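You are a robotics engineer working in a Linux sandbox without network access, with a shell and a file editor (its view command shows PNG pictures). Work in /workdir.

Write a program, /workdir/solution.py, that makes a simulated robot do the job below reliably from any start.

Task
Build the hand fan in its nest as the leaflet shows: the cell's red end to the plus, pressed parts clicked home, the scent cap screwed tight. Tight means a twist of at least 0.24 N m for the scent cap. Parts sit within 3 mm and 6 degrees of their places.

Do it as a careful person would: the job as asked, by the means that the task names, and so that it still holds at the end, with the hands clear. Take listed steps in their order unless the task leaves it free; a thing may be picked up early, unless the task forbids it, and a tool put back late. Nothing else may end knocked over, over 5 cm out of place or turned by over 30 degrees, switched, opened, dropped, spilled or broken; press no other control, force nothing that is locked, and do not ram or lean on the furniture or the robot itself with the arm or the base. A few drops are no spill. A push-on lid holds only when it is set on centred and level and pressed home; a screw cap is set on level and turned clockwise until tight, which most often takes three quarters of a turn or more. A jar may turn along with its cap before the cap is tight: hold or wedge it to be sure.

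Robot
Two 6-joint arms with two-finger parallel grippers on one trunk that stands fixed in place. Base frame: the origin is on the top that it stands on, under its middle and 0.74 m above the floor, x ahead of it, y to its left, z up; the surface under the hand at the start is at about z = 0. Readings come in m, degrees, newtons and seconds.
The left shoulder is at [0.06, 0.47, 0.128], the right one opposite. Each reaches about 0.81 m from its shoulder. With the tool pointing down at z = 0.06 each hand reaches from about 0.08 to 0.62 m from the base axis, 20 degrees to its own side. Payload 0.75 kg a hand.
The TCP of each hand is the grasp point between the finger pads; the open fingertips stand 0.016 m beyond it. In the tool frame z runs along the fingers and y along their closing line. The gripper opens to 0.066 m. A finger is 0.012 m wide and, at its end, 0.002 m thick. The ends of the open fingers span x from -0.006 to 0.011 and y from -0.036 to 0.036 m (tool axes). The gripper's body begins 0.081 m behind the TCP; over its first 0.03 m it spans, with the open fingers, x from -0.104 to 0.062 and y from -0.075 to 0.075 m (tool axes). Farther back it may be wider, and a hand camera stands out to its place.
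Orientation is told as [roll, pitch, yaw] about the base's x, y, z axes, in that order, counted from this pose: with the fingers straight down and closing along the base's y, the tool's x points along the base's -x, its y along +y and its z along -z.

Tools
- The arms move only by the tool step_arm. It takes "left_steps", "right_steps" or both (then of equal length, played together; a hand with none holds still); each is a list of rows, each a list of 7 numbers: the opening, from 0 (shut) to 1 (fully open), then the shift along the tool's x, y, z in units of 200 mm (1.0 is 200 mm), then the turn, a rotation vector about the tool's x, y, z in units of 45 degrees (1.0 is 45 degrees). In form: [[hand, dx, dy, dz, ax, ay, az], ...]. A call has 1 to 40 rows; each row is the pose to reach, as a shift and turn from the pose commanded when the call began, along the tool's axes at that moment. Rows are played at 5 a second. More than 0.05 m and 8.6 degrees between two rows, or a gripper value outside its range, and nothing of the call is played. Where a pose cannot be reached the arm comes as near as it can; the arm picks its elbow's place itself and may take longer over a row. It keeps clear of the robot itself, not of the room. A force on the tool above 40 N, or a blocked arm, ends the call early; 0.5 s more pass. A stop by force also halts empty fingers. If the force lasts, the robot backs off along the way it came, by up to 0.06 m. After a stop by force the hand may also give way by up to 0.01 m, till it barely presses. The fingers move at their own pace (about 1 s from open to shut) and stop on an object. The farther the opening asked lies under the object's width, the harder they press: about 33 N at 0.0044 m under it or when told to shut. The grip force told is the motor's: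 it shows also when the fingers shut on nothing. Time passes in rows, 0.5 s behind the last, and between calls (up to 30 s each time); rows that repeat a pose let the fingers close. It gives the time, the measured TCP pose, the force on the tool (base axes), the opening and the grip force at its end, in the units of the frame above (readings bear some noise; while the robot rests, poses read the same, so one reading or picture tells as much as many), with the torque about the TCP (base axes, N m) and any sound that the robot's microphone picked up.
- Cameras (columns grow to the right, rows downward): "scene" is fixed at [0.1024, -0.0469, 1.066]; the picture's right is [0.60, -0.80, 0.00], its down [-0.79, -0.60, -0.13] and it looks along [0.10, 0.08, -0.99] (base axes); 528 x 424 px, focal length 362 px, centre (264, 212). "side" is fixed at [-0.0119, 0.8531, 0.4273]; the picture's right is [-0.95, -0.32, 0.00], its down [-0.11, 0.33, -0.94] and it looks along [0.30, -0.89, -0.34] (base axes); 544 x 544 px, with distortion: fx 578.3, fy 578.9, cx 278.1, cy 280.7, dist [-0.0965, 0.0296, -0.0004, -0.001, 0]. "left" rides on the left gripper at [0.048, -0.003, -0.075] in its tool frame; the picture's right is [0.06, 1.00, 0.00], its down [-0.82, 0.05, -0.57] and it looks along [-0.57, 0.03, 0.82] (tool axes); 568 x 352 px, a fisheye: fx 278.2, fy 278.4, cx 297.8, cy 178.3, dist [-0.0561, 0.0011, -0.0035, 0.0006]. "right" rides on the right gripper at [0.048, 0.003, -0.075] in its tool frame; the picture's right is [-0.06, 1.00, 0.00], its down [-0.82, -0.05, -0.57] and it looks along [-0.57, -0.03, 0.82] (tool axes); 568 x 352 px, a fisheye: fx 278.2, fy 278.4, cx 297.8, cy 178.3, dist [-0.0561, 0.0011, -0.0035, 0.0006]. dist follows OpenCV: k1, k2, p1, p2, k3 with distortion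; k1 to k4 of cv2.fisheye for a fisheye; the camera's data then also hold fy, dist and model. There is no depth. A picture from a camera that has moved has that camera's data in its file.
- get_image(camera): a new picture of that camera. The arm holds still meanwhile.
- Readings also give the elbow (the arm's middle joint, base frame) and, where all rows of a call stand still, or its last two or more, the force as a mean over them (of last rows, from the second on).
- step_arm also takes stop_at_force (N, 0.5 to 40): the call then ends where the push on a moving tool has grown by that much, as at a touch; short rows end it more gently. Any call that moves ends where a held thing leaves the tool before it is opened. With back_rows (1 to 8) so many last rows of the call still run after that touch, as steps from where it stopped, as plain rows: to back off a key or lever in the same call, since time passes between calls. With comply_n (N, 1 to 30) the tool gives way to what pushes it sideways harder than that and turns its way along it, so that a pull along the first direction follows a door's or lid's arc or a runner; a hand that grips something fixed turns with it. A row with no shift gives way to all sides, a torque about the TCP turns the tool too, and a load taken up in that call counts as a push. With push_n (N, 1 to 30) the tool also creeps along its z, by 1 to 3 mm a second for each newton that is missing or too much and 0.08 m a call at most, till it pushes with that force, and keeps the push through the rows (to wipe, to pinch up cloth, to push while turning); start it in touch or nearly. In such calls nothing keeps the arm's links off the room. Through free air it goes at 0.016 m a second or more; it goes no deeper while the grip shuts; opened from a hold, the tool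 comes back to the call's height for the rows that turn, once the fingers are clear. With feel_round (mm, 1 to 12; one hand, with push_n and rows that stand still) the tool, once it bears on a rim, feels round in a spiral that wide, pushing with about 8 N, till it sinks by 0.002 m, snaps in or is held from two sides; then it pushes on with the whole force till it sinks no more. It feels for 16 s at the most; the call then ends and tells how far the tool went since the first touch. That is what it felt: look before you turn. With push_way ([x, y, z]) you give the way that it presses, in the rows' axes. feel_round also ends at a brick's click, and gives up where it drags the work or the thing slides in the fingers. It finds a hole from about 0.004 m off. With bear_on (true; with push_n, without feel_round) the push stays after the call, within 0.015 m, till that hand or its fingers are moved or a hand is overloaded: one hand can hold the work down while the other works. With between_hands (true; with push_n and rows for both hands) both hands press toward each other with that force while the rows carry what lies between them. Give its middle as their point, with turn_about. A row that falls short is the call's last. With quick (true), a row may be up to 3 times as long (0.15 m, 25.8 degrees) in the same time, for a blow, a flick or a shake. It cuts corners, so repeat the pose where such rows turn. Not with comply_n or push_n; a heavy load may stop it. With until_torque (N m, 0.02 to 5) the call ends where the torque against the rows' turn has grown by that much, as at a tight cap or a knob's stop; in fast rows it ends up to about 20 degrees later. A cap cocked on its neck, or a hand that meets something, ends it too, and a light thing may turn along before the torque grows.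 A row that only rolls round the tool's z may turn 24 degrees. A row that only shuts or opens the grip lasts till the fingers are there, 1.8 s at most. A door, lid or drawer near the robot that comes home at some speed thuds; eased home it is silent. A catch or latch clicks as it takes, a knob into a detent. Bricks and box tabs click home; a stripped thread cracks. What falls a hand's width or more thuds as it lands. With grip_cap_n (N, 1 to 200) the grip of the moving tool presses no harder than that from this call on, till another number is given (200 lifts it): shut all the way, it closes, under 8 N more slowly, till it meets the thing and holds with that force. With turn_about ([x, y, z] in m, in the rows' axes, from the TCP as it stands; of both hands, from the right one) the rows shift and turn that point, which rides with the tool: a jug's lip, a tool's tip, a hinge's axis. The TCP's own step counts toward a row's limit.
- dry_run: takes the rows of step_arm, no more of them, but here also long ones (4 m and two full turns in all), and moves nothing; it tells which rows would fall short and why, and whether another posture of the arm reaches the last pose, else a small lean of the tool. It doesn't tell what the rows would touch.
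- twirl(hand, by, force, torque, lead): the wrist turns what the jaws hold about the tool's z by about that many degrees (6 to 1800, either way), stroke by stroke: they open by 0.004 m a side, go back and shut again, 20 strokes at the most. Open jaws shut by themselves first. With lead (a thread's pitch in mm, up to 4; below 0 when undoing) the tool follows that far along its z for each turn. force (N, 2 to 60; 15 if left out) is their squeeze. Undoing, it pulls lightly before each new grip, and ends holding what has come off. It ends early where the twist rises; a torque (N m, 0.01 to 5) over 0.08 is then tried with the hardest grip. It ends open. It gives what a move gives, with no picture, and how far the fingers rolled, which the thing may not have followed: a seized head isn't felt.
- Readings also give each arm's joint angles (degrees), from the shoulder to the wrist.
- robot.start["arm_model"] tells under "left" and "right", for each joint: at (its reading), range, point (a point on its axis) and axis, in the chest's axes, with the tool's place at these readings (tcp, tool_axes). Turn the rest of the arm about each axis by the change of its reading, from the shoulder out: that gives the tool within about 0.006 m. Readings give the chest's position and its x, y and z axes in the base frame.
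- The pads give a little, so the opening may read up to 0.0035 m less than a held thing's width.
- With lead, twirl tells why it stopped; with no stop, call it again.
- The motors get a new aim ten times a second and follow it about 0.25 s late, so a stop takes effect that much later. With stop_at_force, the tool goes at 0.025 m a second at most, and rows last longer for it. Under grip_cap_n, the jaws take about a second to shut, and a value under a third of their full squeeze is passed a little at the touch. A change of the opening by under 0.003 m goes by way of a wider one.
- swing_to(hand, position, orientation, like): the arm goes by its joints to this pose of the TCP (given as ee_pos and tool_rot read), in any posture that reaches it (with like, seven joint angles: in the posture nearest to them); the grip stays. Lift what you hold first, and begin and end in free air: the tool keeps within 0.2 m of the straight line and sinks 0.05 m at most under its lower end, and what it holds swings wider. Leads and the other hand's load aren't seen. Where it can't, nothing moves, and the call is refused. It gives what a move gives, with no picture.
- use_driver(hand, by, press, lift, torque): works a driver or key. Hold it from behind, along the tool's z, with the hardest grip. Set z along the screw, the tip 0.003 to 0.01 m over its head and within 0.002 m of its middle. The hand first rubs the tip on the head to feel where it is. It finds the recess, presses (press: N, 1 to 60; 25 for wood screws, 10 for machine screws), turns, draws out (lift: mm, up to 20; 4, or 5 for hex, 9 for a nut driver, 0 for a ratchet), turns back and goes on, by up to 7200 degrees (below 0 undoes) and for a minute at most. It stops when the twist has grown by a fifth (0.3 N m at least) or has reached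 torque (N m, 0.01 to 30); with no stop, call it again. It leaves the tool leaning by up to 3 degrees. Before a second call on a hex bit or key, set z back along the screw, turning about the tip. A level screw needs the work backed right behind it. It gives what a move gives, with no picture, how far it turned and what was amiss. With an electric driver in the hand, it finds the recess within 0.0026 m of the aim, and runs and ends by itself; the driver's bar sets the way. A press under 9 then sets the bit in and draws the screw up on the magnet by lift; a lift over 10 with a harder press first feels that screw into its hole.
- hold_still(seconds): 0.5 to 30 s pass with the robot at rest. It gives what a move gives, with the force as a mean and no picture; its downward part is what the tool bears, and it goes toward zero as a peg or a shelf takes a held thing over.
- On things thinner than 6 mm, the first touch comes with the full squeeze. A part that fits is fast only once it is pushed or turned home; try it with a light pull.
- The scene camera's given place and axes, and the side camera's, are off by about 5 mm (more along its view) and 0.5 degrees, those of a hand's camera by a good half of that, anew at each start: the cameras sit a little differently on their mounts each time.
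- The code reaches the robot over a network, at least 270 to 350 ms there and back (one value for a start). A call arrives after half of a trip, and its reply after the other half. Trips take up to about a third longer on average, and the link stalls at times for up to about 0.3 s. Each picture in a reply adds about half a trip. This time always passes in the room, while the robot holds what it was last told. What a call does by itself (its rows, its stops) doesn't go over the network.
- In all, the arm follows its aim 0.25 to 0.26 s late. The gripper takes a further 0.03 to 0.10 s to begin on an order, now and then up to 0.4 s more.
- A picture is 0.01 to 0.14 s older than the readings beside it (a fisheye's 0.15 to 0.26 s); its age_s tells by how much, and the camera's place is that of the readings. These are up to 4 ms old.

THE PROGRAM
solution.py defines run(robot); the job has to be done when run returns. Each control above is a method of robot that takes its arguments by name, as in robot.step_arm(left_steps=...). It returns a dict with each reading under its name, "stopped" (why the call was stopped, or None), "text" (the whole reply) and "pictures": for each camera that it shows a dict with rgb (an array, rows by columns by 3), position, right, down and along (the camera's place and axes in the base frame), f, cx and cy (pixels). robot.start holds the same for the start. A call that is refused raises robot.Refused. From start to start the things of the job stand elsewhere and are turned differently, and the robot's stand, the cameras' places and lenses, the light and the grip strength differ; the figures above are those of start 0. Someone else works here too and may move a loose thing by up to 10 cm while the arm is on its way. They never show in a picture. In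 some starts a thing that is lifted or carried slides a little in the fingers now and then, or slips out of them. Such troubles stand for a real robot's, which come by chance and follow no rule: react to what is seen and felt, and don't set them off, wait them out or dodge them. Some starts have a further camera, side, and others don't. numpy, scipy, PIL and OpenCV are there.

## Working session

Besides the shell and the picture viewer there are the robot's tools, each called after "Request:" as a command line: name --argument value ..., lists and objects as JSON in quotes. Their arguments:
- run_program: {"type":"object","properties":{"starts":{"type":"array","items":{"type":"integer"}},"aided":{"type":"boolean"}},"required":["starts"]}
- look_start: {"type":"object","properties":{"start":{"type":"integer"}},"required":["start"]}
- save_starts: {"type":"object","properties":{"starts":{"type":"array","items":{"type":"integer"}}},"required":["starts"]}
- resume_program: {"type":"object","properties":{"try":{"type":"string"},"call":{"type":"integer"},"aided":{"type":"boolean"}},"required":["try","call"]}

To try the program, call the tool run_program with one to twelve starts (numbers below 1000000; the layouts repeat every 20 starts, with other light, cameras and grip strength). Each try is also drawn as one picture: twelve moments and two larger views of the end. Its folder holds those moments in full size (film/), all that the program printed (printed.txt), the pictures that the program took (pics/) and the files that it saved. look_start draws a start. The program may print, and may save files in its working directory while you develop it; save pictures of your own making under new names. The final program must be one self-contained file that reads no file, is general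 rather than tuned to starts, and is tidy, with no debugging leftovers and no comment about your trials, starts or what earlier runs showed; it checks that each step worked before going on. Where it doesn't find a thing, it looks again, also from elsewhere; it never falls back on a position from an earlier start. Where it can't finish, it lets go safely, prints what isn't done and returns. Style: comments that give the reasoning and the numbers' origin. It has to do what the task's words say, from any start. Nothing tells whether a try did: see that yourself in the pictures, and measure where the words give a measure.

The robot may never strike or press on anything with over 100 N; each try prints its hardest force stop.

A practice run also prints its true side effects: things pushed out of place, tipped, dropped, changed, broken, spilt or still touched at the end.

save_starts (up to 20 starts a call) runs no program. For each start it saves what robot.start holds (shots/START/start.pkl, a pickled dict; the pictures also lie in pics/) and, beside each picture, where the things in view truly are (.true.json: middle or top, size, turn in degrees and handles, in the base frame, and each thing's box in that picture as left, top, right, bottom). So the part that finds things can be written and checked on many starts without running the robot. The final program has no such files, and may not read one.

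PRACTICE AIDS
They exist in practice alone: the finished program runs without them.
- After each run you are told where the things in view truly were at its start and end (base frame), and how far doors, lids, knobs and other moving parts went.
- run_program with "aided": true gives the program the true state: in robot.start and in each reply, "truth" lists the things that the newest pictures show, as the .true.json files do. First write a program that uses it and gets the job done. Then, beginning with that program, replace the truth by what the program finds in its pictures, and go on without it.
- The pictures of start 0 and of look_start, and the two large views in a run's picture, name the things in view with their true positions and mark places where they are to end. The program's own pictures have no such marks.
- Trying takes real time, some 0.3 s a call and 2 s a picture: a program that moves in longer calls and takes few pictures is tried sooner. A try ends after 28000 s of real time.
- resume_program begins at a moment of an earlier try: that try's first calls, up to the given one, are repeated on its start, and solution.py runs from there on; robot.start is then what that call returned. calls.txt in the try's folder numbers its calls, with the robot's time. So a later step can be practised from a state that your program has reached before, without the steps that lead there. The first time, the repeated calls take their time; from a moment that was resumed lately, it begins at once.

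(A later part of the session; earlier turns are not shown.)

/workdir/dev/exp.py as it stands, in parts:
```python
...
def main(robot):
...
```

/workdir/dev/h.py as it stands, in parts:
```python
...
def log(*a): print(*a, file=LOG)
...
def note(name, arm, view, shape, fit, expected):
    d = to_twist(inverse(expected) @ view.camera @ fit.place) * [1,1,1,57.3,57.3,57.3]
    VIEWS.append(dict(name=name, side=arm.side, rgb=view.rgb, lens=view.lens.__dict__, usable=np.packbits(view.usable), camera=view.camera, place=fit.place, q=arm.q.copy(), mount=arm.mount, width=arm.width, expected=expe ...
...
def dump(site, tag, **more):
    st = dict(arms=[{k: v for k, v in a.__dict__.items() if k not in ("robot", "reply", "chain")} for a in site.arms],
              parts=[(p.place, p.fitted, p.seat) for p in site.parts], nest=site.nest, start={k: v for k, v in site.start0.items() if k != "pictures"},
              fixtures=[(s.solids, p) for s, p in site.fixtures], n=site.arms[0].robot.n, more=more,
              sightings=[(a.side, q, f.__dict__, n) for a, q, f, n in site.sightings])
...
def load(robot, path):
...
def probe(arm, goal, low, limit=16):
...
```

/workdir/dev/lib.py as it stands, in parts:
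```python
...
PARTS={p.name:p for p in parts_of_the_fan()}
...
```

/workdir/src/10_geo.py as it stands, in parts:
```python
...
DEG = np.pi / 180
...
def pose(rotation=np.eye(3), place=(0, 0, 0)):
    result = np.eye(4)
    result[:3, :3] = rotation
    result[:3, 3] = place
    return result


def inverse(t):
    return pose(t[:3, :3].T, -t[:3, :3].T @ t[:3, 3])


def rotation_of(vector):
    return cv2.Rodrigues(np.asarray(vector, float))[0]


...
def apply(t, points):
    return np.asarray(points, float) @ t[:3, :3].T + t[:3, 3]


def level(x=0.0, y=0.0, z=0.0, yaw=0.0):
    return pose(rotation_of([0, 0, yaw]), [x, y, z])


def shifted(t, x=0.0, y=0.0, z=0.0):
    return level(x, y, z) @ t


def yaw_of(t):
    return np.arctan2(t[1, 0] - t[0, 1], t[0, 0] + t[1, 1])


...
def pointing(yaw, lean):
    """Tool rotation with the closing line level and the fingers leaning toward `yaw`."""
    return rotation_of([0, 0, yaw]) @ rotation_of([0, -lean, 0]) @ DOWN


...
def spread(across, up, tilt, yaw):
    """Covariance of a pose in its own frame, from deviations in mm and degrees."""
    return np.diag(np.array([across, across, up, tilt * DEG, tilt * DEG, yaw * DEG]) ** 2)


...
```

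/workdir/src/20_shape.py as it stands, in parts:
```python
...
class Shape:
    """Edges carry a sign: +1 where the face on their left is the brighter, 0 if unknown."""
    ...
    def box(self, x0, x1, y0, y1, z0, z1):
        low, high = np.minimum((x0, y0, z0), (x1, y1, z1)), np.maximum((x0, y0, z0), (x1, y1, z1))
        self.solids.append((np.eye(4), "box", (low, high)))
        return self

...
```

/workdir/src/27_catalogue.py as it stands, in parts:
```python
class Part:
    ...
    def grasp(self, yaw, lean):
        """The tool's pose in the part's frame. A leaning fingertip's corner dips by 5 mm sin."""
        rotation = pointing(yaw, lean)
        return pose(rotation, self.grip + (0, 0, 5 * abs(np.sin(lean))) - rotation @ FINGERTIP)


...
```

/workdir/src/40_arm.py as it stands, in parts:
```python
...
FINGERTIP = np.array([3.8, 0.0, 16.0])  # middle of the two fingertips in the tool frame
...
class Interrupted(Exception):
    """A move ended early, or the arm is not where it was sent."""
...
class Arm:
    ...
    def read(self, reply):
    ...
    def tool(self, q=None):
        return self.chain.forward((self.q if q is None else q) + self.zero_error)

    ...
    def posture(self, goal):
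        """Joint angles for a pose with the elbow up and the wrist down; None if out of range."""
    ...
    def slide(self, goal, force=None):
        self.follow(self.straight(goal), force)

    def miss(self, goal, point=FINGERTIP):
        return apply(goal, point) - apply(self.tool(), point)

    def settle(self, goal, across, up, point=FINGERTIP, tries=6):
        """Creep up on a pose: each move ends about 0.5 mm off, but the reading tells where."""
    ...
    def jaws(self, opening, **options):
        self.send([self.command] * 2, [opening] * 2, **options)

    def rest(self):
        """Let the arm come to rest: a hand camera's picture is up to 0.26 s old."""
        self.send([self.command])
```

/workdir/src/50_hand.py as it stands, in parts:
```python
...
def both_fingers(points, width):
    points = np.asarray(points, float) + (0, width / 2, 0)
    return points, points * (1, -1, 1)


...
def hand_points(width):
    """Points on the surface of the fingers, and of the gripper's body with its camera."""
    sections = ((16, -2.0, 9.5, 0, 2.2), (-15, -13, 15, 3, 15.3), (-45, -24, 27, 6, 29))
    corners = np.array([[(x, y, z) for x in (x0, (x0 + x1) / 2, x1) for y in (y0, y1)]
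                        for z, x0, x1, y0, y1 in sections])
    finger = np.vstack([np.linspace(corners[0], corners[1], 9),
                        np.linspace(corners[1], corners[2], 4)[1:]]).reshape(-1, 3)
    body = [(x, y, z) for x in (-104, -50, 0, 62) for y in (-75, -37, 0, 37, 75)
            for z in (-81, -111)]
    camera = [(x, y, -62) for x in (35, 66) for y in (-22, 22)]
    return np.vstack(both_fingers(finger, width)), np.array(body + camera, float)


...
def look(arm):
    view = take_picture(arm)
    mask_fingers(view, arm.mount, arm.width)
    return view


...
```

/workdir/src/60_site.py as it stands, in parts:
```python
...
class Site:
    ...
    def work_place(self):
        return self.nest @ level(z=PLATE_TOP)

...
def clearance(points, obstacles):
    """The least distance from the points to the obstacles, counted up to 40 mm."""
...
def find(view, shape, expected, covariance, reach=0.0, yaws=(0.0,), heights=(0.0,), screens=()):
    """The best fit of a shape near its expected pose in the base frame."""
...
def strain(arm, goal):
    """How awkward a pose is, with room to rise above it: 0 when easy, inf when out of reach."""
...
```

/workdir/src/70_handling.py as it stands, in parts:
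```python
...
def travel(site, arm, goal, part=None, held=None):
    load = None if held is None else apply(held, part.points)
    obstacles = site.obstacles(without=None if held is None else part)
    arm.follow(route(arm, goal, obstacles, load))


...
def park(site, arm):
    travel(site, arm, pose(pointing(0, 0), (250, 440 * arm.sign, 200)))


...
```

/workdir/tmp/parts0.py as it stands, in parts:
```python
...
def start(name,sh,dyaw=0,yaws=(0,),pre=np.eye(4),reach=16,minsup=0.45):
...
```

```bash
cd /workdir; cat dev/h.py dev/exp.py dev/mk.py dev/lib.py
```

```text
import pickle, os, time
VIEWS = []; TRUTH = []
LOG = open('notes.txt', 'w', buffering=1)
def log(*a): print(*a, file=LOG)
LAYOUTS = @@LAYOUTS@@
class Counting:
    def __init__(s, robot, n=0):
        s._r, s.n, s.start, s.Refused = robot, n, robot.start, robot.Refused
    def __getattr__(s, k):
        f = getattr(s._r, k)
        def g(**kw):
            s.n += 1
            r = f(**kw)
            if k == 'get_image' and 'truth' in r: TRUTH.append(r['truth']['things'] if isinstance(r['truth'], dict) else r['truth'])
            extra = [l for l in r.get("text", "").splitlines() if ": " in l and l.split(":")[0].replace("left_","").replace("right_","") not in KNOWN]
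            if (extra or r.get("stopped")) and k != "get_image": log("   [%d]" % s.n, k, r.get("stopped"), extra)
            return r
        return g
KNOWN = {"left joints allow a turn about the tool's z of","right joints allow a turn about the tool's z of","time","ee_pos","tool_rot","force","torque","width","grasp_force","joint angles","elbow","chest position","chest axes","mean force"}
def note(name, arm, view, shape, fit, expected):
    d = to_twist(inverse(expected) @ view.camera @ fit.place) * [1,1,1,57.3,57.3,57.3]
    VIEWS.append(dict(name=name, side=arm.side, rgb=view.rgb, lens=view.lens.__dict__, usable=np.packbits(view.usable), camera=view.camera, place=fit.place, q=arm.q.copy(), mount=arm.mount, width=arm.width, expected=expected, call=arm.robot.n))
    log("  v%d %s %s sup %.2f n %d" % (len(VIEWS)-1, arm.side[0], name, fit.support, fit.count), d, np.sqrt(np.diag(fit.covariance))*[1,1,1,57.3,57.3,57.3])
def dump(site, tag, **more):
    st = dict(arms=[{k: v for k, v in a.__dict__.items() if k not in ("robot", "reply", "chain")} for a in site.arms],
              parts=[(p.place, p.fitted, p.seat) for p in site.parts], nest=site.nest, start={k: v for k, v in site.start0.items() if k != "pictures"},
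              fixtures=[(s.solids, p) for s, p in site.fixtures], n=site.arms[0].robot.n, more=more,
              sightings=[(a.side, q, f.__dict__, n) for a, q, f, n in site.sightings])
    pickle.dump(st, open("state_%s.pkl" % tag, "wb")); log("== checkpoint", tag, "call", st["n"])
def load(robot, path):
    st = pickle.load(open(path, "rb")); r = Counting(robot, st["n"]); r.start = st["start"]
    site = Site(r); site.start0 = st["start"]
    for a, d in zip(site.arms, st["arms"]): a.__dict__.update(d)
    for p, (place, fitted, seat) in zip(site.parts, st["parts"]):
        p.place, p.fitted = place, fitted
    site.nest = st["nest"]
    for solids, p in st["fixtures"]:
        s = Shape(); s.solids = solids; site.fixtures.append((s, p))
    site.sightings = [(site.arms[side == "right"], q, Fit(**f), n) for side, q, f, n in st["sightings"]]
    return site, st["more"]
def aided_site(robot):
    r = Counting(robot); site = Site(r); site.start0 = robot.start
    tr = robot.start["truth"]; tr = tr["things"] if isinstance(tr, dict) else tr
    T = min(LAYOUTS, key=lambda L: sum(np.hypot(L[t["name"]][0] - t["centre"][0], L[t["name"]][1] - t["centre"][1]) for t in tr if t["name"] in L))
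    def at(n, d=90): return level(T[n][0]*1000, T[n][1]*1000, 0, (T[n][2]+d)*DEG)
    for p in site.parts: p.place = at(p.name, 0 if "impeller" in p.name else 90)
    site.parts[0].place = site.parts[0].place @ level(52.5)
    x, y = T["three-blade propeller"][:2]; site.nest = level(x*1000+21, y*1000+409)
    leaf = Shape().box(-2, 2, -212, 212, 0, 328)
    site.fixtures = [(leaf, at("hand fan leaflet") @ pose(rotation_of([0, 36*DEG, 0]), [-96, 0, 0])),
                     (Shape().tube(0, 52, 0, 40).tube(0, 25, 0, 900), np.eye(4)),
                     (Shape().box(-21, 21, -21, 21, 0, 8), at("short cell rest")),
                     (Shape().tube(0, 56, 0, 20), at("three-blade propeller"))]
    for a in site.arms:
        a.swing(a.posture(pose(pointing(0, 0), [250, 440*a.sign, 200])))
        log("camera", calibrate_camera(a))
    for a in site.arms:
        sight_nest(site, a); park(site, a)
    return site
def probe(arm, goal, low, limit=16):
    F = 0
    for i in range(40):
        z = -arm.miss(goal)[2]
        arm.slide(shifted(goal, z=z - 1.5) if np.hypot(*arm.miss(goal)[:2]) > 0.8 and F == 0 else shifted(arm.tool(), z=-1.5), F)
        z2 = -arm.miss(goal)[2]
        log("    F %.1f" % F, -arm.miss(goal), arm.force, "w %.1f" % arm.width)
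        if F >= limit or z2 < low: break
        F = F + 2 if z - z2 < 0.5 else max(F - 2, 0)
def run(robot):
    np.set_printoptions(suppress=True, linewidth=190, precision=2)
    try: main(robot)
    finally: pickle.dump(VIEWS, open("views.pkl", "wb"))
OFFS = [(0,0),(0,0),(1,0),(-1,0),(0,1),(0,-1)]
def step(site, k, low=-5, limit=16):
    part = site.parts[k]
    while True:
        t=time.time(); arm, grasp, target, final = plan(site, part)
        log("##", part.name, arm.side, final, "lean", np.degrees(tilt_of(grasp @ pose(DOWN))), target[:3,3], time.time()-t)
        for other in site.arms:
            if other is not arm and abs(other.tool()[1, 3]) < 400: park(site, other)
        held = pick(site, arm, part, grasp)
        if final: break
        put_down(site, arm, part, held, target)
    held, goal = aim(site, arm, part, held, target)
    dump(site, "above%d" % k, side=arm.side, held=held, goal=goal)
    finish(site, k, arm, held, goal, low, limit)
def finish(site, k, arm, held, goal, low=-5, limit=16):
    part = site.parts[k]; arm.heard.clear()
    log("engaged", engage(arm, part, held, goal, OFFS))
    F = 2
    while F <= limit:
        z = -arm.miss(goal, held[:3,3])[2]
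        arm.slide(shifted(arm.tool(), z=-1.2), F)
        m = -arm.miss(goal, held[:3,3]); log("    press", F, m, arm.force, arm.heard)
        if m[2] < low or (arm.heard and F > 3): break
        F += 2 * (z - m[2] < 0.6)
    release(arm, part)
    arm.slide(shifted(goal, z=30))
    view = look(arm)
    fit = find(view, site.work(), site.work_place(), spread(2, 1.5, 0.5, 0.5), 5, screens=[(part.shape, goal @ held)])
    note("work", arm, view, site.work(), fit, site.work_place())
    fit2 = find(view, part.shape, view.camera @ fit.place @ part.seat, spread(1, 3, 2, 2), 3, part.yaws(8) if part.round else (0,), heights=(-3,0,3,6), screens=[(site.work(), view.camera @ fit.place)])
    note("seated", arm, view, part.shape, fit2, view.camera @ fit.place @ part.seat)
    part.place, part.fitted = None, True
    dump(site, "done%d" % k)
def main(robot):
    site, more = load(robot, "/workdir/runs/022_start9/state_near.pkl")
    part = site.parts[10]; arm = site.arms[1]; held, goal = more["held"], more["goal"]
    foot = held[:3, 3]
    def see():
        view = look(arm)
        fit = find(view, site.work(), site.work_place(), spread(2, 1.5, 0.5, 0.5), 5, screens=[(part.shape, goal @ held)])
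        note("work", arm, view, site.work(), fit, site.work_place())
        fit2 = find(view, part.shape, view.camera @ fit.place @ part.seat, spread(0.3, 3, 0.5, 2), 3, heights=(-3,0,3,6))
        note("seated", arm, view, part.shape, fit2, view.camera @ fit.place @ part.seat)
    cap = shifted(goal @ held, z=2)
    def at(a): return cap @ level(yaw=a*DEG) @ inverse(held)
    a = 0
    def truth():
        arm.robot.get_image(camera="right")
        return [(t["yaw"], t["tilt"], t["centre"][2]) for t in TRUTH[-1] if t["name"] in ("scent cap", "back grille")]
    for F in (4, 8, 12):
        arm.jaws(0.0, grip_cap_n=200)
        for k in [20] + [8]*6:
            a -= k
            arm.slide(at(a), F)
            log(F, a, "turn %.1f" % np.degrees(yaw_of(inverse(cap) @ arm.tool() @ held)), -arm.miss(at(a), foot), "tz %.2f" % (-arm.torque @ arm.tool()[:3, 2]), arm.force, "w %.1f" % arm.width, arm.heard, truth())
        arm.slide(at(a + 2), 0)
        arm.jaws(40)
        for b in np.linspace(a, 0, 4)[1:]: arm.slide(at(b), 0)
        a = 0
        arm.settle(at(a), 0.7, 0.7, foot)
        log(truth())
    arm.jaws(40); arm.slide(shifted(arm.tool(), z=30), 0); see()
import sys,glob
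sys.path.insert(0,'/workdir/dev');import geo
L=[{n:(t['centre'][0],t['centre'][1],t['yaw']) for n,t in geo.truth(i).items()} for i in range(20)]
s=''.join(open(f).read() for f in sorted(glob.glob('/workdir/src/[1-8]*.py')))
s+=open('/workdir/dev/h.py').read().replace('@@LAYOUTS@@',repr(L))+open('/workdir/dev/exp.py').read()
open('/workdir/solution.py','w').write(s);compile(s,'s','exec')
import os;os.environ["OMP_NUM_THREADS"]=os.environ["OPENBLAS_NUM_THREADS"]="1"
import sys,pickle,json,glob,os,time
sys.path.insert(0,'/workdir/dev')
import edge as old, geo as oldgeo
for f in sorted(glob.glob('/workdir/src/[1-3]*.py')): exec(compile(open(f).read(),f,'exec'))
np.set_printoptions(suppress=True,linewidth=170,precision=2)
def mm(T): T=T.copy();T[:3,3]*=1000;return T
def overlay(v,items,box=None,s=3,gam=0.75):
    pts=[]
    for (sh,pl,*scr),col in zip(items,[(0,0,255),(0,255,255),(255,255,0),(255,0,255)]*3):
        e=v.visible_edges(sh,pl,*scr);pts.append((v.trace(e,pl)[0],col))
    if box is None:
        u=pts[0][0] if len(pts[0][0]) else np.array([[284,176.]]);c=(u.max(0)+u.min(0))/2;h=int((u.max(0)-u.min(0)).max()/2+12)
    else: c,h=box
    s=s/(2*h);M=np.array([[s,0,-s*(c[0]-h)],[0,s,-s*(c[1]-h)]]);n=int(round(2*h*s))
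    o=cv2.warpAffine((255*(v.rgb[...,::-1]/255.)**gam).astype(np.uint8),M,(n,n),flags=cv2.INTER_CUBIC)
    for uv,col in pts:
        for p in uv@M[:,:2].T+M[:,2]: cv2.circle(o,tuple(np.round(p*8).astype(int).tolist()),9,col,-1,cv2.LINE_AA,3)
    return o
def sheet(ims,C,out='/workdir/tmp/a.png'):
    h=max(i.shape[0] for i in ims);w=max(i.shape[1] for i in ims)
    ims=[cv2.copyMakeBorder(i,0,h-i.shape[0],0,w-i.shape[1],0) for i in ims]
    while len(ims)%C: ims.append(ims[0]*0)
    cv2.imwrite(out,np.vstack([np.hstack(ims[i:i+C]) for i in range(0,len(ims),C)]))
def ba(build,params,obs,sig=1.0,reaches=(4,3,3,2,2,2),fixed=()):
    """obs: list of dict(view,place,prior,cov[,screens]); fits params and places"""
    names=[n for n in params if n not in fixed];p=dict(params);p0=dict(params)
    for reach in reaches:
        sh=build(**p);var=[build(**{**p,n:p[n]+1e-3}) for n in names]
        H=np.eye(len(names))/sig**2;g=-np.array([p[n]-p0[n] for n in names])/sig**2;errs=[]
        for o in obs:
            v=o['view'];f=v.refine(sh,o['place'],o['prior'],o['cov'],o.get('screens',()),(reach,reach));o['place']=pl=f.place;o['fit']=f
            eye=inverse(pl)[:3,3];E=sh.edges_from(eye);vis=v.visible_edges(sh,pl,o.get('screens',()))
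            if len(vis)<8: continue
            keys={r.tobytes() for r in vis};ok=np.array([r.tobytes() in keys for r in E]);E=E[ok]
            px,n=v.trace(E,pl);off,h=v.steps(px,n,E[:,6],reach);P=apply(pl,E[:,:3])
            sl=np.stack([((v.lens.project(P+.01*a)-px)*n).sum(1)/.01 for a in pl[:3,:3].T],1);J=np.c_[sl,np.cross(E[:,:3],sl)]
            K=[]
            for s2 in var:
                E2=s2.edges_from(eye)
                K.append(((E2[ok,:3]-E[:,:3])*sl).sum(1)/1e-3 if len(E2)==len(ok) else np.zeros(len(E)))
            K=np.array(K).T;sc=max(.4,reach/5);w=np.clip((h-2.5)/9.5,0,1)/(1+(off/sc)**2)/(2*sc)**2
            S=np.linalg.inv(o['cov']);A=J.T@(J*w[:,None])+S;B=J.T@(K*w[:,None]);ga=J.T@(w*off)-S@to_twist(inverse(o['prior'])@pl)
            H+=K.T@(K*w[:,None])-B.T@np.linalg.solve(A,B);g+=K.T@(w*off)-B.T@np.linalg.solve(A,ga);errs.append(np.abs(off[h>4]))
        d=np.linalg.solve(H,g)
        for n,x in zip(names,d): p[n]+=x
    sd=np.sqrt(np.diag(np.linalg.inv(H)))
    print('med',np.median(np.concatenate(errs)).round(3),'support',np.array([o['fit'].support for o in obs]))
    print(', '.join(f'{n}={p[n]:.2f}' for n in p));print('sd>0.15:',{n:round(s,2) for n,s in zip(names,sd) if s>.15})
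    return p
def old_views(run):
    L=pickle.load(open(f'/workdir/runs/{run}/log.pkl','rb'))
    if isinstance(L,tuple): L=L[0]
    MT={}
    for h in('left','right'):
        c=[l for l in L if l['hand']==h and l['name']=='fingers'] or [l for l in L if l['hand']==h and l['name'] in('short cell','power key','scent pad')]
        MT[h]=old.fit_mount([(l['pic'],l['read'][h+'_width']) for l in c],h)
    out=[]
    for l in L:
        h=l['hand'];T=oldgeo.tool_pose(l['read'],h);v=View(l['pic'],mm(T@MT[h]));v.name=l['name'];v.hand=h;v.tool=mm(T);v.mount=mm(MT[h]);v.l=l
        v.usable[old.finger_mask(oldgeo.Lens(l['pic']),MT[h],l['read'][h+'_width'],v.rgb.shape)]=0;out.append(v)
    return out
def sweep(vp,sh,x0,x1,y0,y1,z,s=8,grid=10,gam=.8):
    X,Y=np.meshgrid(np.arange(x0,x1,1/s),np.arange(y1,y0,-1/s));P=np.stack([X,Y,X*0+z],-1).reshape(-1,3);acc=0;W=1e-9
    for v,pl in vp:
        C=apply(pl,P);w=v.shows(C)*1.
        if sh is not None: w*=~sh.hides(P,inverse(pl)[:3,3])
        w*=(100/np.linalg.norm(C,axis=1))**3
        acc=acc+sample(v.rgb.astype(np.float32),v.lens.project(C),cv2.INTER_CUBIC)*w[:,None];W=W+w[:,None]
    o=(255*np.clip((acc/W).reshape(X.shape+(3,))[...,::-1]/255,0,1)**gam).astype(np.uint8).copy()
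    for x in range(int(np.ceil(x0/grid))*grid,int(x1),grid):
        cv2.putText(o,str(x),(int((x-x0)*s)-8,10),0,.35,(0,255,255),1)
        for y in range(int(np.ceil(y0/grid))*grid,int(y1),grid): cv2.circle(o,(int((x-x0)*s),int((y1-y)*s)),1,(0,255,255),-1)
    cv2.putText(o,f'z={z}',(2,o.shape[0]-5),0,.5,(0,0,255),1)
    return o
for f in sorted(glob.glob('/workdir/src/[4-8]*.py')): exec(compile(open(f).read(),f,'exec'))
def views(run):
    out=[]
    for d in pickle.load(open(glob.glob(f'/workdir/runs/{run}*/views.pkl')[0],'rb')):
        v=View(dict(rgb=d['rgb'],f=1,cx=0,cy=0),d['camera']);v.lens.__dict__.update(d['lens'])
        v.usable=np.unpackbits(d['usable'])[:v.usable.size].reshape(v.usable.shape)
        for k in d:
            if k not in('rgb','lens','usable'): setattr(v,k,d[k])
        out.append(v)
    return out
PARTS={p.name:p for p in parts_of_the_fan()}
def label(im,t): cv2.putText(im,t,(3,14),0,.5,(0,255,255),1);return im

def log(*a): print(*a)
def note(*a): pass
```

```bash
cd /workdir; cat runs/023_start9/notes.txt | head -40; ls runs; cat tmp/lay.py; python3 tmp/lay.py | head -40
```

```text
4 -20 turn -19.6 [-0.24 -0.23 -0.55] tz 0.18 [6.1 9.5 3.3] w 28.5 [] [(109.0, 0, 0.053), (-84.0, 0, 0.07)]
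4 -28 turn -27.5 [-0.2  -0.29 -0.36] tz 0.27 [5.6 9.5 3.5] w 28.5 [] [(108.0, 0, 0.053), (-92.0, 0, 0.07)]
4 -36 turn -35.2 [-0.23 -0.66 -0.55] tz 0.26 [7.  9.9 2.9] w 28.5 [] [(104.0, 0, 0.053), (-100.0, 0, 0.07)]
4 -44 turn -43.2 [-0.08 -0.54 -0.59] tz 0.32 [ 6.8 10.2  4.4] w 28.5 [] [(100.0, 0, 0.053), (-108.0, 0, 0.07)]
4 -52 turn -51.0 [-0.46 -0.7  -0.87] tz 0.33 [7.  8.7 3.5] w 28.5 [] [(95.0, 0, 0.053), (-115.0, 0, 0.07)]
4 -60 turn -59.1 [-0.46 -0.74 -0.88] tz 0.35 [6.3 8.1 2.3] w 28.5 [] [(90.0, 0, 0.053), (-124.0, 0, 0.07)]
4 -68 turn -67.3 [-0.3  -0.98 -0.79] tz 0.34 [4.4 7.4 1.5] w 28.5 [] [(85.0, 0, 0.053), (-131.0, 0, 0.07)]
[(85.0, 0, 0.053), (-130.0, 0, 0.07)]
8 -20 turn -18.8 [-1.29 -0.89 -1.17] tz 0.33 [4.9 8.4 6.8] w 28.5 [] [(77.0, 0, 0.053), (-142.0, 0, 0.07)]
8 -28 turn -26.9 [-1.18 -0.67 -1.36] tz 0.40 [4.8 7.  8.2] w 28.6 [] [(70.0, 0, 0.053), (-148.0, 0, 0.07)]
8 -36 turn -35.2 [-1.2  -0.8  -1.66] tz 0.39 [5.  7.7 7.8] w 28.8 [] [(64.0, 0, 0.053), (-154.0, 0, 0.07)]
8 -44 turn -42.9 [-1.41 -0.65 -1.97] tz 0.36 [5.3 7.2 7.2] w 28.8 [] [(59.0, 0, 0.053), (-160.0, 0, 0.07)]
8 -52 turn -51.1 [-1.69 -0.35 -1.85] tz 0.37 [4.1 8.2 4.6] w 28.9 [] [(53.0, 0, 0.053), (-165.0, 0, 0.07)]
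8 -60 turn -58.9 [-2.2  -0.15 -2.34] tz 0.30 [5.9 7.7 5.9] w 28.9 [] [(48.0, 0, 0.053), (-171.0, 0, 0.07)]
8 -68 turn -67.2 [-2.59  0.44 -2.38] tz 0.36 [2.5 6.8 4.3] w 28.9 [] [(42.0, 0, 0.053), (-177.0, 0, 0.07)]
[(43.0, 0, 0.053), (-175.0, 0, 0.07)]
12 -20 turn -19.1 [-1.4  -0.14 -2.16] tz 0.32 [ 5.1  6.9 10.8] w 29.2 [] [(35.0, 0, 0.053), (176.0, 0, 0.07)]
12 -28 turn -27.5 [-1.79  0.15 -2.63] tz 0.31 [ 4.4  6.5 10.9] w 29.1 [] [(30.0, 0, 0.053), (172.0, 0, 0.07)]
12 -36 turn -35.4 [-2.54 -0.37 -3.11] tz 0.31 [2.7 3.7 8.4] w 28.6 [] [(26.0, 0, 0.053), (168.0, 0, 0.07)]
12 -44 turn -42.9 [-2.72 -0.09 -3.23] tz 0.39 [ 4.4  5.9 10.4] w 28.6 [] [(21.0, 0, 0.053), (162.0, 0, 0.07)]
12 -52 turn -50.8 [-3.36 -0.24 -3.62] tz 0.42 [4.5 8.3 8.5] w 28.6 [] [(15.0, 0, 0.053), (156.0, 0, 0.07)]
12 -60 turn -58.9 [-3.4   0.08 -3.82] tz 0.39 [4.2 9.  8.5] w 28.7 [] [(9.0, 0, 0.053), (150.0, 0, 0.07)]
12 -68 turn -67.3 [-3.49  0.55 -3.97] tz 0.35 [3.8 8.6 6.7] w 28.8 [] [(3.0, 0, 0.053), (144.0, 0, 0.07)]
[(4.0, 0, 0.053), (145.0, 0, 0.07)]
  v0 r work sup 0.76 n 435 [-0.59 -0.59  1.39 -0.36  0.33 -0.28] [0.22 0.21 0.18 0.29 0.31 0.1 ]
  v1 r seated sup 0.90 n 78 [-0.71 -0.56  2.62 -0.21  0.16 -0.  ] [0.15 0.12 0.42 0.47 0.47 2.  ]
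002_start0
003_start0
004_start0
005_start9
006_start9
007_start9
008_start9
009_start4
010_start4
011_start9
012_start4
013_start9
014_start9
015_start9
016_start12
016_start6
017_start9
018_start9
019_start9
020_start9
021_start9
022_start9
023_start9
exec(open('dev/lib.py').read())
names=['front shell','motor','five-blade impeller','power key','speed board','short cell','handle cover','speed wheel','back grille','scent pad','scent cap','short cell rest','hand fan leaflet']
print('   ',' '.join(f'{n[-9:]:>14}' for n in names))
alln=set()
for i in range(20):
    T=oldgeo.truth(i);alln|=set(T)
    print(f'{i:2d}:',' '.join((f"{T[n]['centre'][0]*1000:4.0f},{T[n]['centre'][1]*1000:4.0f},{(T[n]['yaw']+90+180)%360-180:4.0f}" if n in T else ' '*14) for n in names))
print(alln)
for i in range(20):
    T=oldgeo.truth(i)
    print(i,{n:(round(t['centre'][0]*1000),round(t['centre'][1]*1000)) for n,t in T.items() if n not in names}, [ (n,t['tilt']) for n,t in T.items() if t['tilt']])
         ont shell          motor       impeller      power key      eed board      hort cell      dle cover      eed wheel      ck grille      scent pad      scent cap      cell rest      n leaflet
 0:  235, 301, -57  423, 172,  41  372, 265, 154  280,-139,-112  262,  21,-107  322, 146, -28  468,-125,   9  232,-316, -38  473,-227,  14  358, -74, -52  316,-191,-164  370,-125,  90  639, -10,   0
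 1:  172,  59, 125  177, 337, -54  362, 217, -75  331, 295,-157  557, 312,-108  380, 146, 170  399,-168,-115  286,-292, -92  511,-237, -98  387, -26, 166  231,-169,  91  320, -75,  90  560,  47,  -2
 2:  226, 117, 176  349, 354, 106  277, 242, -25  419, 239, 108  551, 345,-138  206,-127, -42  266,-226,  12  358, -31, 100  389,-215, 113  255,-170, -99  453, -67, -95  277, -77,  77  589,  43,   1
 3:  368,  62,-171  219, 115, -87  341, 178, 169  414, 271, -73  529, 278,-102  254,-354,   6  237,-180, 134  340,-288,  -2  508,-332, 122  346,-342, -82  462,-146, 146  370,-175,  90  634, -49,  -1
 4:  395,  95,  15  479,-137,   4  468, 277,  47  260, 136,-104  587, 236,-114  242,-105, 101  485,-230, 120  238,-347, -13  371,-313, -39  292,-167, 120  558,-374, 142  370,-175,  90  639, -60,   0
 5:  381, 114, -12  402, 207, -51  309, 230,  90  467,  21, -14  306, 357,-170  386,-230, 125  416,-136, -16  174, -69,-100  263,-225,  -4  259,-302, 139  164,-235,-161  320,-125,  90  591,  -3,   0
 6:  255, 176,   3  434, 285,  69  362, 351, 162  268,   6,  84  100, 146,  -5  342,-148,  67  419, -16, 176  277,-191,-108  199, -48,  -5  380, -77, -35  283, -99, 133  320, -25,  90  589, 105,   1
 7:  376, 115,  26  531, 288, 118  299, 288, 130  462, 382,  67  262, 364,-103  546,-219, 103  224,-126,-175  456,-154, 107  422, -70, -24  294,-200, 125  370,-161, -88  320, -75,  90  589,  40,   0
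 8:  229,  51,  24  354,  87,   6  229, 184,-173  314, 157, 145  380, 188,   4  422,  40, -47  275,-331, 139  229,-155,  37  518,-376,-150  249,-238,  57  154,-105, -74  320,-175,  90  589, -60,   0
 9:  147, 288, -69  331, 216,  60  189,  45, -58  172, 159,-107  425, 206, 122  240,-129, 164  330,-175,  -3  132, -57,-159  312,-291, 177  128,-226, 154  169,-358, -20  220,-175,  90  489, -60,   0
10:  171,  16,  77  348, 208, -97  497, 367, 156  160, 330,-113  243, 241,  57  328,-139,  60  415, -50,  -5  177,-275, -91  427,-167,  23  562,-242, -45  426,-262, -44  320, -75,  90  589,  40,   0
11:  272,  38,   4  409, 240,-171  126, 213,-158  299, 216,-139   92, 101, -63   77, -95,-138  326,-184,   8   87,  25,-140  262,-332,  20  349,-367,  22  117,-259,-119  220,-175,  90  489, -60,   0
12:  268,  56,  41  228, 197,-156  372, 246,  22  323,-169,   6  136, 215,-123  280,-129,   9  324,-248, 177  245,-273, -94  351,-332, -12  200,-140, -68  230,-324,-106  270,-175,  90  544, -46,   0
13:  340, 445,  -9  192, 221,-172  421, 149,-146  433, -28,  50  344, 295,-159  248,  15, -41  461,-115, -21  272,-120,  72  285,-311, 132  211, -83, -32  398,-266,  17  370, -75,  90  639,  40,   0
14:  444, 392,-167  294, 113, 174  306, 233,  82  266, -28, 129  189, 206,-109  232,-238, 144  441,-217,-119  352,-156, -87  184, -64, 147  249,-148,  29  177,-149, 109  320, -75,  90  583,  77,   0
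15:  320,  95,  54  111, -44,  26  108, 143, 115  270, 212,   5  334, 229,-102  182,-168,-108  200,-324,-143  409,-250,  69  370,-168, -55  350,-328,-133  326,-269, -61  270,-175,  90  542, -40,  -1
16:  331,  41,  69  459,  48, -56  494, 251, -25  304,-230,-158  454, 165,-105  268,-347, 112  465,-220,  91  345,-326,-156  476,-393, -92  467,-311,  68  210,-143, -68  370,-225,  90  633, -99,   1
17:  308,  52,  -3  460, 172, 119  318, 227,-173  261, 153,  39  178,  93,  47  298,-247, -33  417,-156,  11  199, -83,  99   88,-189,  97  263,-377,-145  221,-249,  60  320,-175,  90  589, -60,   0
18:  293,  -6,   5  305,  87,-179  136,  13,   9  409, -55,  14  376,  72,-163  137,-122,-180  437,-408, 179  181,-218,  -4  319,-366,  84  110,-331,  64  209,-447, 160  270,-225,  90  536,-143,  -1
19:  227, 171,  30   80, 186,-176  486, 358, 178  384, 361, -10  245, 371, -10  146,-258,  43  370, -22,  29  213,-138, 172  123,  14,-113  218, -11,-140  123,-134,  88  270, -25,  90  542,  91,   0
{'scent pad', 'front shell', 'motor', 'handle cover', 'three-blade propeller', 'short cell', 'speed wheel', 'scent cap', 'short cell rest', 'speed board', 'back grille', 'battery lid', 'speed knob', 'power key', 'five-blade impeller', 'hand fan leaflet'}
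0 {'three-blade propeller': (434, -419), 'speed knob': (330, -450), 'battery lid': (325, -535)} []
1 {'three-blade propeller': (384, -369), 'speed knob': (280, -400)} []
2 {'three-blade propeller': (384, -369), 'speed knob': (280, -400)} [('short cell', 5)]
3 {'three-blade propeller': (434, -469), 'speed knob': (330, -500), 'battery lid': (325, -585)} []
4 {'speed knob': (330, -500), 'three-blade propeller': (434, -469)} []
5 {'three-blade propeller': (384, -419)} []
6 {'three-blade propeller': (384, -319), 'speed knob': (280, -350), 'battery lid': (275, -435)} []
7 {'three-blade propeller': (384, -369), 'speed knob': (280, -400)} []
8 {'three-blade propeller': (384, -469), 'speed knob': (280, -500)} []
9 {'three-blade propeller': (284, -469)} []
10 {'three-blade propeller': (384, -369), 'speed knob': (280, -400), 'battery lid': (275, -485)} []
11 {'three-blade propeller': (284, -469)} []
12 {'three-blade propeller': (334, -469), 'speed knob': (230, -500), 'battery lid': (225, -585)} []
13 {'three-blade propeller': (434, -369), 'speed knob': (330, -400)} []
14 {'three-blade propeller': (384, -369), 'speed knob': (280, -400), 'battery lid': (275, -485)} []
15 {'three-blade propeller': (334, -469), 'speed knob': (230, -500), 'battery lid': (225, -585)} []
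16 {'three-blade propeller': (434, -519), 'speed knob': (330, -550)} []
17 {'three-blade propeller': (384, -469), 'speed knob': (280, -500), 'battery lid': (275, -585)} []
```

```bash
cd /workdir; cat > tmp/two.py <<'EOF'
exec(open('/workdir/dev/lib.py').read())
class R: pass
r=R(); r.start=pickle.load(open('/workdir/shots/0/start.pkl','rb'))
site=Site(r)
def hand_shape(w):
    s=Shape().box(-3,10,-w/2-3,w/2+3,0,16).box(-13,15,-w/2-15,w/2+15,-15,0).box(-24,27,-w/2-29,w/2+29,-81,-15)
    s.box(-35,35,-75,75,-111,-70).box(25,66,-24,24,-111,-60).box(-104,0,-28,28,-150,-81).box(-40,45,-45,45,-230,-111)
    return s
def surf(s):
    P=[]
    for _,_,(lo,hi) in s.solids:
        g=[np.linspace(a,b,int((b-a)/20)+2) for a,b in zip(lo,hi)]
        G=np.array(list(itertools.product(*g))); on=((G==lo)|(G==hi)).sum(1)>=1; P.append(G[on])
    return np.vstack(P)
HS=hand_shape(40); HP=surf(hand_shape(0)); print(len(HP))
cap=PARTS['scent cap']
for ring in [(300,-60),(450,-110),(450,40),(400,90),(300,90),(300,-110)]:
  res=[]
  for turner,helper in (site.arms,site.arms[::-1]):
    c=level(*ring,62.6)
    outT=np.arctan2(*(c[:3,3]-turner.chain.shoulder)[1::-1]); outH=np.arctan2(*(c[:3,3]-helper.chain.shoulder)[1::-1])
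    Ts=[]
    for dy in range(-60,61,20):
      for lean in (0,10,20,30):
        T=[c@cap.grasp(outT+(dy+k)*DEG,lean*DEG) for k in (15,-15)]
        s=max(strain(turner,t) for t in T)
        if s<3: Ts.append((s+(lean/20)**2,dy,lean,T))
    Hs=[]
    for dy in range(-75,76,15):
      for lean in (30,40,50):
       for roll in (0,90,-90):
        Rm=pointing(outH+dy*DEG,lean*DEG)@rotation_of([0,0,roll*DEG])
        p=apply(level(*ring,54,outH+dy*DEG),(-30,0,0)); H=pose(Rm,p-Rm@FINGERTIP)
        s=strain(helper,H)
        if s<3:
            q=helper.posture(H)/DEG
            if q[4]>22: Hs.append((s+(lean/50)**2+(q[3]/90)**2,dy,lean,roll,H,q))
    for t in Ts:
      for h in Hs: res.append((t[0]+h[0],turner.side,t,h))
  res.sort(key=lambda r:r[0]); n=0
  print(ring,len(res))
  for c_,side,t,h in res:
    P=apply(h[4],HP); cl=clearance(P,[(HS,T) for T in t[3]])
    if cl>25:
        print('  %.2f'%c_,side,'T',t[1:3],'H',h[1:4],h[5].round(),'cl %.0f'%cl); n+=1
        if n>4: break
EOF
time python3 tmp/two.py
```

```text
570
(300, -60) 2723
(450, -110) 1064
(450, 40) 981
(400, 90) 1405
(300, 90) 2116
(300, -110) 1707
real	0m35.228s
user	0m35.031s
sys	0m0.139s
```

```bash
cd /workdir; python3 - <<'EOF'
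s=open('tmp/two.py').read()
s=s.replace("cl=clearance(P,[(HS,T) for T in t[3]])","far=HP[:,2]<-20; cl=clearance(P[far],[(HS,T) for T in t[3]]); c2=clearance(P[~far],[(HS,T) for T in t[3]])").replace("if cl>25:","if cl>22 and c2>5:").replace("'cl %.0f'%cl","'cl %.0f %.0f'%(cl,c2)")
open('tmp/two.py','w').write(s)
EOF
time python3 tmp/two.py
```

```text
570
(300, -60) 2723
  3.58 left T (20, 30) H (75, 50, 90) [ 36.  33.  89.  51.  77. -30.] cl 30 20
  3.62 right T (0, 30) H (-60, 50, -90) [ 46.  41.  73.  55.  67. -13.] cl 27 17
  3.68 left T (0, 30) H (60, 50, 90) [ 35.  25. 103.  59.  63. -28.] cl 27 17
  3.72 right T (0, 30) H (-45, 50, -90) [ 48.  33.  89.  62.  51. -11.] cl 25 16
  3.74 right T (20, 30) H (-45, 50, -90) [ 48.  33.  89.  62.  51. -11.] cl 23 15
(450, -110) 1064
  3.62 right T (60, 30) H (-15, 50, -90) [50. 41. 74. 43. 24. 35.] cl 28 18
  3.62 right T (40, 30) H (-30, 50, -90) [45. 46. 63. 50. 41. 18.] cl 24 15
  3.69 right T (60, 30) H (-30, 50, -90) [45. 46. 63. 50. 41. 18.] cl 24 16
  4.18 right T (60, 30) H (-15, 50, 90) [  51.   40.   75.   43.   23. -144.] cl 26 17
  4.66 right T (40, 30) H (-30, 50, 90) [  46.   45.   65.   51.   39. -162.] cl 22 14
(450, 40) 981
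  3.68 left T (-40, 30) H (45, 50, 90) [37. 43. 69. 56. 54.  0.] cl 27 17
  3.75 left T (-40, 30) H (30, 50, 90) [41. 36. 83. 61. 36.  5.] cl 25 16
  4.51 right T (0, 30) H (-75, 50, -90) [ 28.  53.  51.  50.  85. -13.] cl 29 19
  4.89 left T (-20, 30) H (60, 50, 90) [35. 55. 46. 51. 73. -1.] cl 30 20
  5.74 right T (20, 30) H (-60, 50, -90) [ 28.  41.  73.  55.  67. -13.] cl 30 20
(400, 90) 1405
  3.63 left T (-20, 30) H (45, 50, 90) [44. 46. 64. 54. 55.  3.] cl 27 17
  3.73 left T (-40, 30) H (30, 50, 90) [47. 38. 79. 58. 37.  8.] cl 29 20
  4.96 right T (0, 30) H (-75, 50, -90) [ 26.  38.  78.  51.  78. -25.] cl 29 19
  5.05 right T (0, 30) H (-60, 50, -90) [ 26.  30.  94.  58.  64. -23.] cl 23 14
  6.32 right T (0, 30) H (-75, 50, 90) [ 26.  37.  81.  51.  78. 154.] cl 29 21
(300, 90) 2116
  3.59 right T (-20, 30) H (-75, 50, -90) [ 33.  29.  95.  51.  76. -33.] cl 30 21
  3.60 left T (0, 30) H (60, 50, 90) [48. 47. 62. 53. 69. -8.] cl 27 18
  3.68 right T (0, 30) H (-60, 50, -90) [ 32.  21. 109.  59.  63. -31.] cl 27 18
  3.68 left T (0, 30) H (45, 50, 90) [50. 37. 80. 59. 52. -6.] cl 25 16
  3.70 left T (-20, 30) H (45, 50, 90) [50. 37. 80. 59. 52. -6.] cl 24 15
(300, -110) 1707
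  3.66 right T (0, 30) H (-45, 50, -90) [52. 40. 74. 57. 53. -3.] cl 24 15
  3.68 right T (20, 30) H (-45, 50, -90) [52. 40. 74. 57. 53. -3.] cl 24 16
  3.69 left T (0, 30) H (60, 50, 90) [ 29.  19. 112.  59.  63. -33.] cl 28 18
  3.76 right T (20, 30) H (-30, 50, -90) [55. 33. 88. 63. 35.  1.] cl 28 18
  3.85 right T (0, 30) H (-60, 50, -90) [50. 51. 54. 52. 71. -4.] cl 28 18
real	0m41.915s
user	0m41.778s
sys	0m0.091s
```

```bash
cd /workdir; cat > tmp/two2.py <<'EOF'
exec(open('/workdir/tmp/two.py').read().split("for ring in")[0])
def H_(ring,yaw,lean,roll):
    Rm=pointing(yaw,lean*DEG)@rotation_of([0,0,roll*DEG]); p=apply(level(*ring,54,yaw),(-31,0,0)); return pose(Rm,p-Rm@FINGERTIP)
c=level(0,0,62.6)
for lt in (10,20,25,30,35):
    row=[]
    for lh in (45,50,55,60,65):
        P=apply(H_((0,0),np.pi,lh,90),HP); far=HP[:,2]<-20
        row.append((round(clearance(P[far],[(HS,c@cap.grasp(k*DEG,lt*DEG)) for k in (-20,0,20)])),round(P[far][:,2].min())))
    print(lt,row)
for ring in [(300,-60),(450,-110),(450,-60),(450,-10),(450,40),(450,90),(400,90),(300,90),(300,-110),(350,0)]:
  res=[]
  for turner,helper in (site.arms,site.arms[::-1]):
    for yaw in np.radians(range(0,360,10)):
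        s=max(strain(turner,level(*ring,62.6)@cap.grasp(yaw+k*DEG,25*DEG)) for k in (-20,20))
        for roll in (90,-90):
            H=H_(ring,yaw+np.pi,55,roll); h=strain(helper,H)
            if s+h<9:
                q=helper.posture(H)/DEG; qt=turner.posture(level(*ring,62.6)@cap.grasp(yaw,25*DEG))/DEG
                res.append((s+h+(q[3]/90)**2+(25/q[4])**2+(qt[3]/90)**2,turner.side,round(yaw/DEG),roll,q.round(),qt.round()))
  res.sort(key=lambda r:r[0]); print(ring)
  for r_ in res[:2]: print('   %.2f'%r_[0],*r_[1:])
EOF
time python3 tmp/two2.py
```

```text
570
10 [(-18, 62), (-7, 52), (0, 42), (7, 32), (15, 22)]
20 [(-1, 62), (8, 52), (18, 42), (28, 32), (34, 22)]
25 [(9, 62), (20, 52), (29, 42), (33, 32), (38, 22)]
30 [(20, 62), (28, 52), (33, 42), (37, 32), (40, 22)]
35 [(27, 62), (32, 52), (36, 42), (40, 32), (40, 22)]
(300, -60)
   0.48 left 320 90 [ 35.  38.  83.  53.  84. -33.] [ 70.  33.  72. -15.  54.  37.]
   0.54 left 310 90 [ 34.  32.  93.  58.  75. -33.] [ 68.  32.  74. -10.  50.  23.]
(450, -110)
   0.94 right 90 -90 [43. 48. 63. 61. 43.  6.] [ 35.  28.  81.  24.  58. -66.]
   1.38 right 100 -90 [46. 43. 73. 64. 30.  9.] [ 34.  30.  77.  25.  64. -76.]
(450, -60)
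   0.74 right 80 -90 [37. 47. 64. 61. 56. -4.] [ 41.  32.  75.  19.  55. -48.]
   1.12 right 90 -90 [39. 41. 76. 67. 44. -4.] [ 40.  34.  71.  22.  60. -59.]
(450, -10)
   0.96 right 70 -90 [ 32.  49.  62.  59.  69. -11.] [ 46.  37.  65.  12.  55. -29.]
   1.85 left 300 90 [ 30.  55.  49.  56.  82. -12.] [ 49.  40.  61.   5.  55. -13.]
(450, 40)
   0.80 left 290 90 [34. 53. 54. 58. 69. -6.] [ 44.  33.  73.  14.  52. -32.]
   0.85 left 280 90 [35. 45. 69. 63. 56. -7.] [ 43.  34.  70.  18.  56. -45.]
(450, 90)
   0.82 left 280 90 [40. 52. 56. 59. 56.  2.] [ 38.  28.  81.  21.  54. -52.]
   0.97 left 270 90 [42. 45. 69. 63. 43.  2.] [ 37.  30.  78.  23.  59. -63.]
(400, 90)
   0.67 left 290 90 [41. 50. 58. 60. 62. -4.] [ 44.  20.  95.  16.  44. -35.]
   0.86 left 280 90 [43. 43. 72. 64. 50. -5.] [ 42.  21.  93.  20.  48. -49.]
(300, 90)
   0.55 left 310 90 [ 47.  50.  59.  58.  74. -12.] [ 60.   8. 111.  -7.  36.  14.]
   0.65 left 300 90 [ 48.  43.  73.  62.  62. -13.] [ 57.   8. 112.   2.  35.  -4.]
(300, -110)
   0.63 right 60 -90 [ 49.  45.  68.  61.  62. -10.] [ 55.   5. 115.   3.  34.  -7.]
   0.84 right 70 -90 [ 51.  39.  80.  67.  50. -11.] [ 53.   6. 115.  12.  36. -26.]
(350, 0)
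   0.50 left 310 90 [ 36.  45.  69.  56.  80. -22.] [60. 26. 85. -6. 45. 13.]
   0.50 right 50 -90 [ 36.  45.  69.  56.  80. -22.] [60. 26. 85. -6. 45. 13.]
real	0m11.503s
user	0m11.323s
sys	0m0.137s
```

```bash
cd /workdir; cat > src/75_cap.py <<'EOF'


# --------------------------------------------------------------------------------------
# The scent cap.
# --------------------------------------------------------------------------------------

def twist_on(arm, count=1):
    """N m about the vertical against a clockwise turn, from the wrist's last motor alone."""
    axis, readings = arm.tool()[:3, 2], [arm.torque]
    for _ in range(count - 1):
        arm.rest()
        readings.append(arm.torque)
    log("      tz", np.array(readings) @ axis / axis[2])
    return np.mean(readings, 0) @ axis / axis[2]


def brace_pose(work, yaw, roll):
    """Shut fingers, leaning far over, with their tips on the near side of the grille's rim."""
    rotation = pointing(yaw, 55 * DEG) @ rotation_of([0, 0, roll])
    rim = apply(work, (0, 0, 44)) - apply(level(yaw=yaw), (31, 0, 0))
    return pose(rotation, rim - rotation @ FINGERTIP)


def face_to_face(site, cap):
    """(turner, its grasp, helper, its yaw and roll) for two hands that lean in from opposite sides.

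    At leans of 25 and 55 degrees the hands stay 29 mm apart through a stroke of 40 degrees.
    """
    work, body = site.work_place(), hand_points(0)[1]
    obstacles, choices = site.obstacles(), []
    for turner, helper in (site.arms, site.arms[::-1]):
        for yaw, roll in itertools.product(np.radians(range(0, 360, 10)), (90 * DEG, -90 * DEG)):
            brace = brace_pose(work, yaw + np.pi, roll)
            cost = strain(helper, brace)
            if cost == np.inf:
                continue
            grasp = cap.grasp(yaw - yaw_of(work), 25 * DEG)
            ends = [work @ cap.seat @ level(yaw=turn * DEG) @ grasp for turn in (-20, 20)]
            room = min(clearance(apply(tool, body), obstacles) for tool in ends + [brace])
            cost += max(strain(turner, end) for end in ends) + (max(0, 30 - room) / 10) ** 2
            cost += (25 * DEG / helper.posture(brace)[4]) ** 2  # a straight wrist is singular
            if room > 10:
                choices.append((cost, turner, grasp, helper, yaw + np.pi, roll))
    if not choices or min(choice[0] for choice in choices) == np.inf:
        raise Interrupted("the two hands cannot both get at the cap")
    return min(choices, key=lambda choice: choice[0])[1:]
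EOF
python3 - <<'EOF'
s=open('/workdir/src/50_hand.py').read()
s=s.replace("""    camera = [(x, y, -62) for x in (35, 66) for y in (-22, 22)]
    return np.vstack(both_fingers(finger, width)), np.array(body + camera, float)""","""    camera = [(x, y, -62) for x in (35, 66) for y in (-22, 22)]
    wrist = [(x, y, z) for x in (-45, 45) for y in (-45, 45) for z in (-170, -230)]
    return np.vstack(both_fingers(finger, width)), np.array(body + camera + wrist, float)""")
open('/workdir/src/50_hand.py','w').write(s)
s=open('/workdir/dev/exp.py').read()
s=s[:s.index("def main")]+'''def main(robot):
    site, more = load(robot, "/workdir/runs/022_start9/state_near.pkl")
    part = site.parts[10]; arm = site.arms[1]
    arm.slide(shifted(arm.tool(), z=30), 0)
    part.place, part.fitted = None, True
    turner, grasp, helper, yaw, roll = face_to_face(site, part)
    log(turner.side, np.degrees([yaw, roll]))
    for a in site.arms: park(site, a)
    def truth():
        arm.robot.get_image(camera=turner.side)
        return [(t["yaw"], t["tilt"], t["centre"][2]) for t in TRUTH[-1] if t["name"] in ("scent cap", "back grille", "front shell")]
    turner.opening = 42
    travel(site, turner, shifted(site.work_place() @ part.seat @ grasp, z=22))
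    view = look(turner)
    fit = find(view, site.work(), site.work_place(), spread(2, 1.5, 0.5, 0.5), 5)
    note("work", turner, view, site.work(), fit, site.work_place())
    cap = view.camera @ fit.place @ part.seat
    def at(a): return cap @ level(yaw=a*DEG) @ grasp
    turner.slide(at(0)); turner.settle(at(0), 0.7, 0.7)
    helper.opening = 0
    brace = brace_pose(site.work_place(), yaw, roll)
    back = shifted(brace @ level(z=-70), z=10)
    travel(site, helper, back)
    log("helper q", np.degrees(helper.q), helper.miss(back))
    view = look(helper)
    fit = find(view, site.work(), site.work_place(), spread(3, 3, 0.7, 0.7), 6, heights=(-4,0,4))
    note("work", helper, view, site.work(), fit, site.work_place())
    if fit.support > 0.5: brace = brace_pose(view.camera @ fit.place, yaw, roll)
    helper.slide(shifted(brace, z=6)); helper.settle(shifted(brace, z=6), 1, 1)
    log("helper", -helper.miss(brace))
    probe(helper, brace, -6, 10)
    for c in ("scene", "side", "left", "right"):
        try: arm.robot.get_image(camera=c)
        except Exception as e: log(e)
    dump(site, "braced", cap=cap, grasp=grasp, side=turner.side, brace=brace)
    log(truth())
    for stroke in range(3):
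        turner.slide(at(10)); turner.slide(at(24)); turner.slide(at(20)); free = twist_on(turner, 4)
        turner.settle(at(20), 0.7, 0.7)
        turner.jaws(0.0, grip_cap_n=200)
        for a in range(15, -21, -5):
            turner.slide(at(a), 1)
            tz = twist_on(turner, 3)
            log(a, "turn %.1f" % np.degrees(yaw_of(inverse(cap) @ turner.tool() @ inverse(grasp))), -turner.miss(at(a)), "net %.2f" % (tz - free), "w %.1f %.1f" % (turner.width, turner.squeeze), -helper.miss(brace), turner.heard, truth())
            if turner.heard and "crack" in turner.heard[-1]: return
        turner.slide(at(-18), 0); turner.jaws(42); log(truth())
'''
open('/workdir/dev/exp.py','w').write(s)
EOF
python3 dev/mk.py
```

```text
(no output)
```

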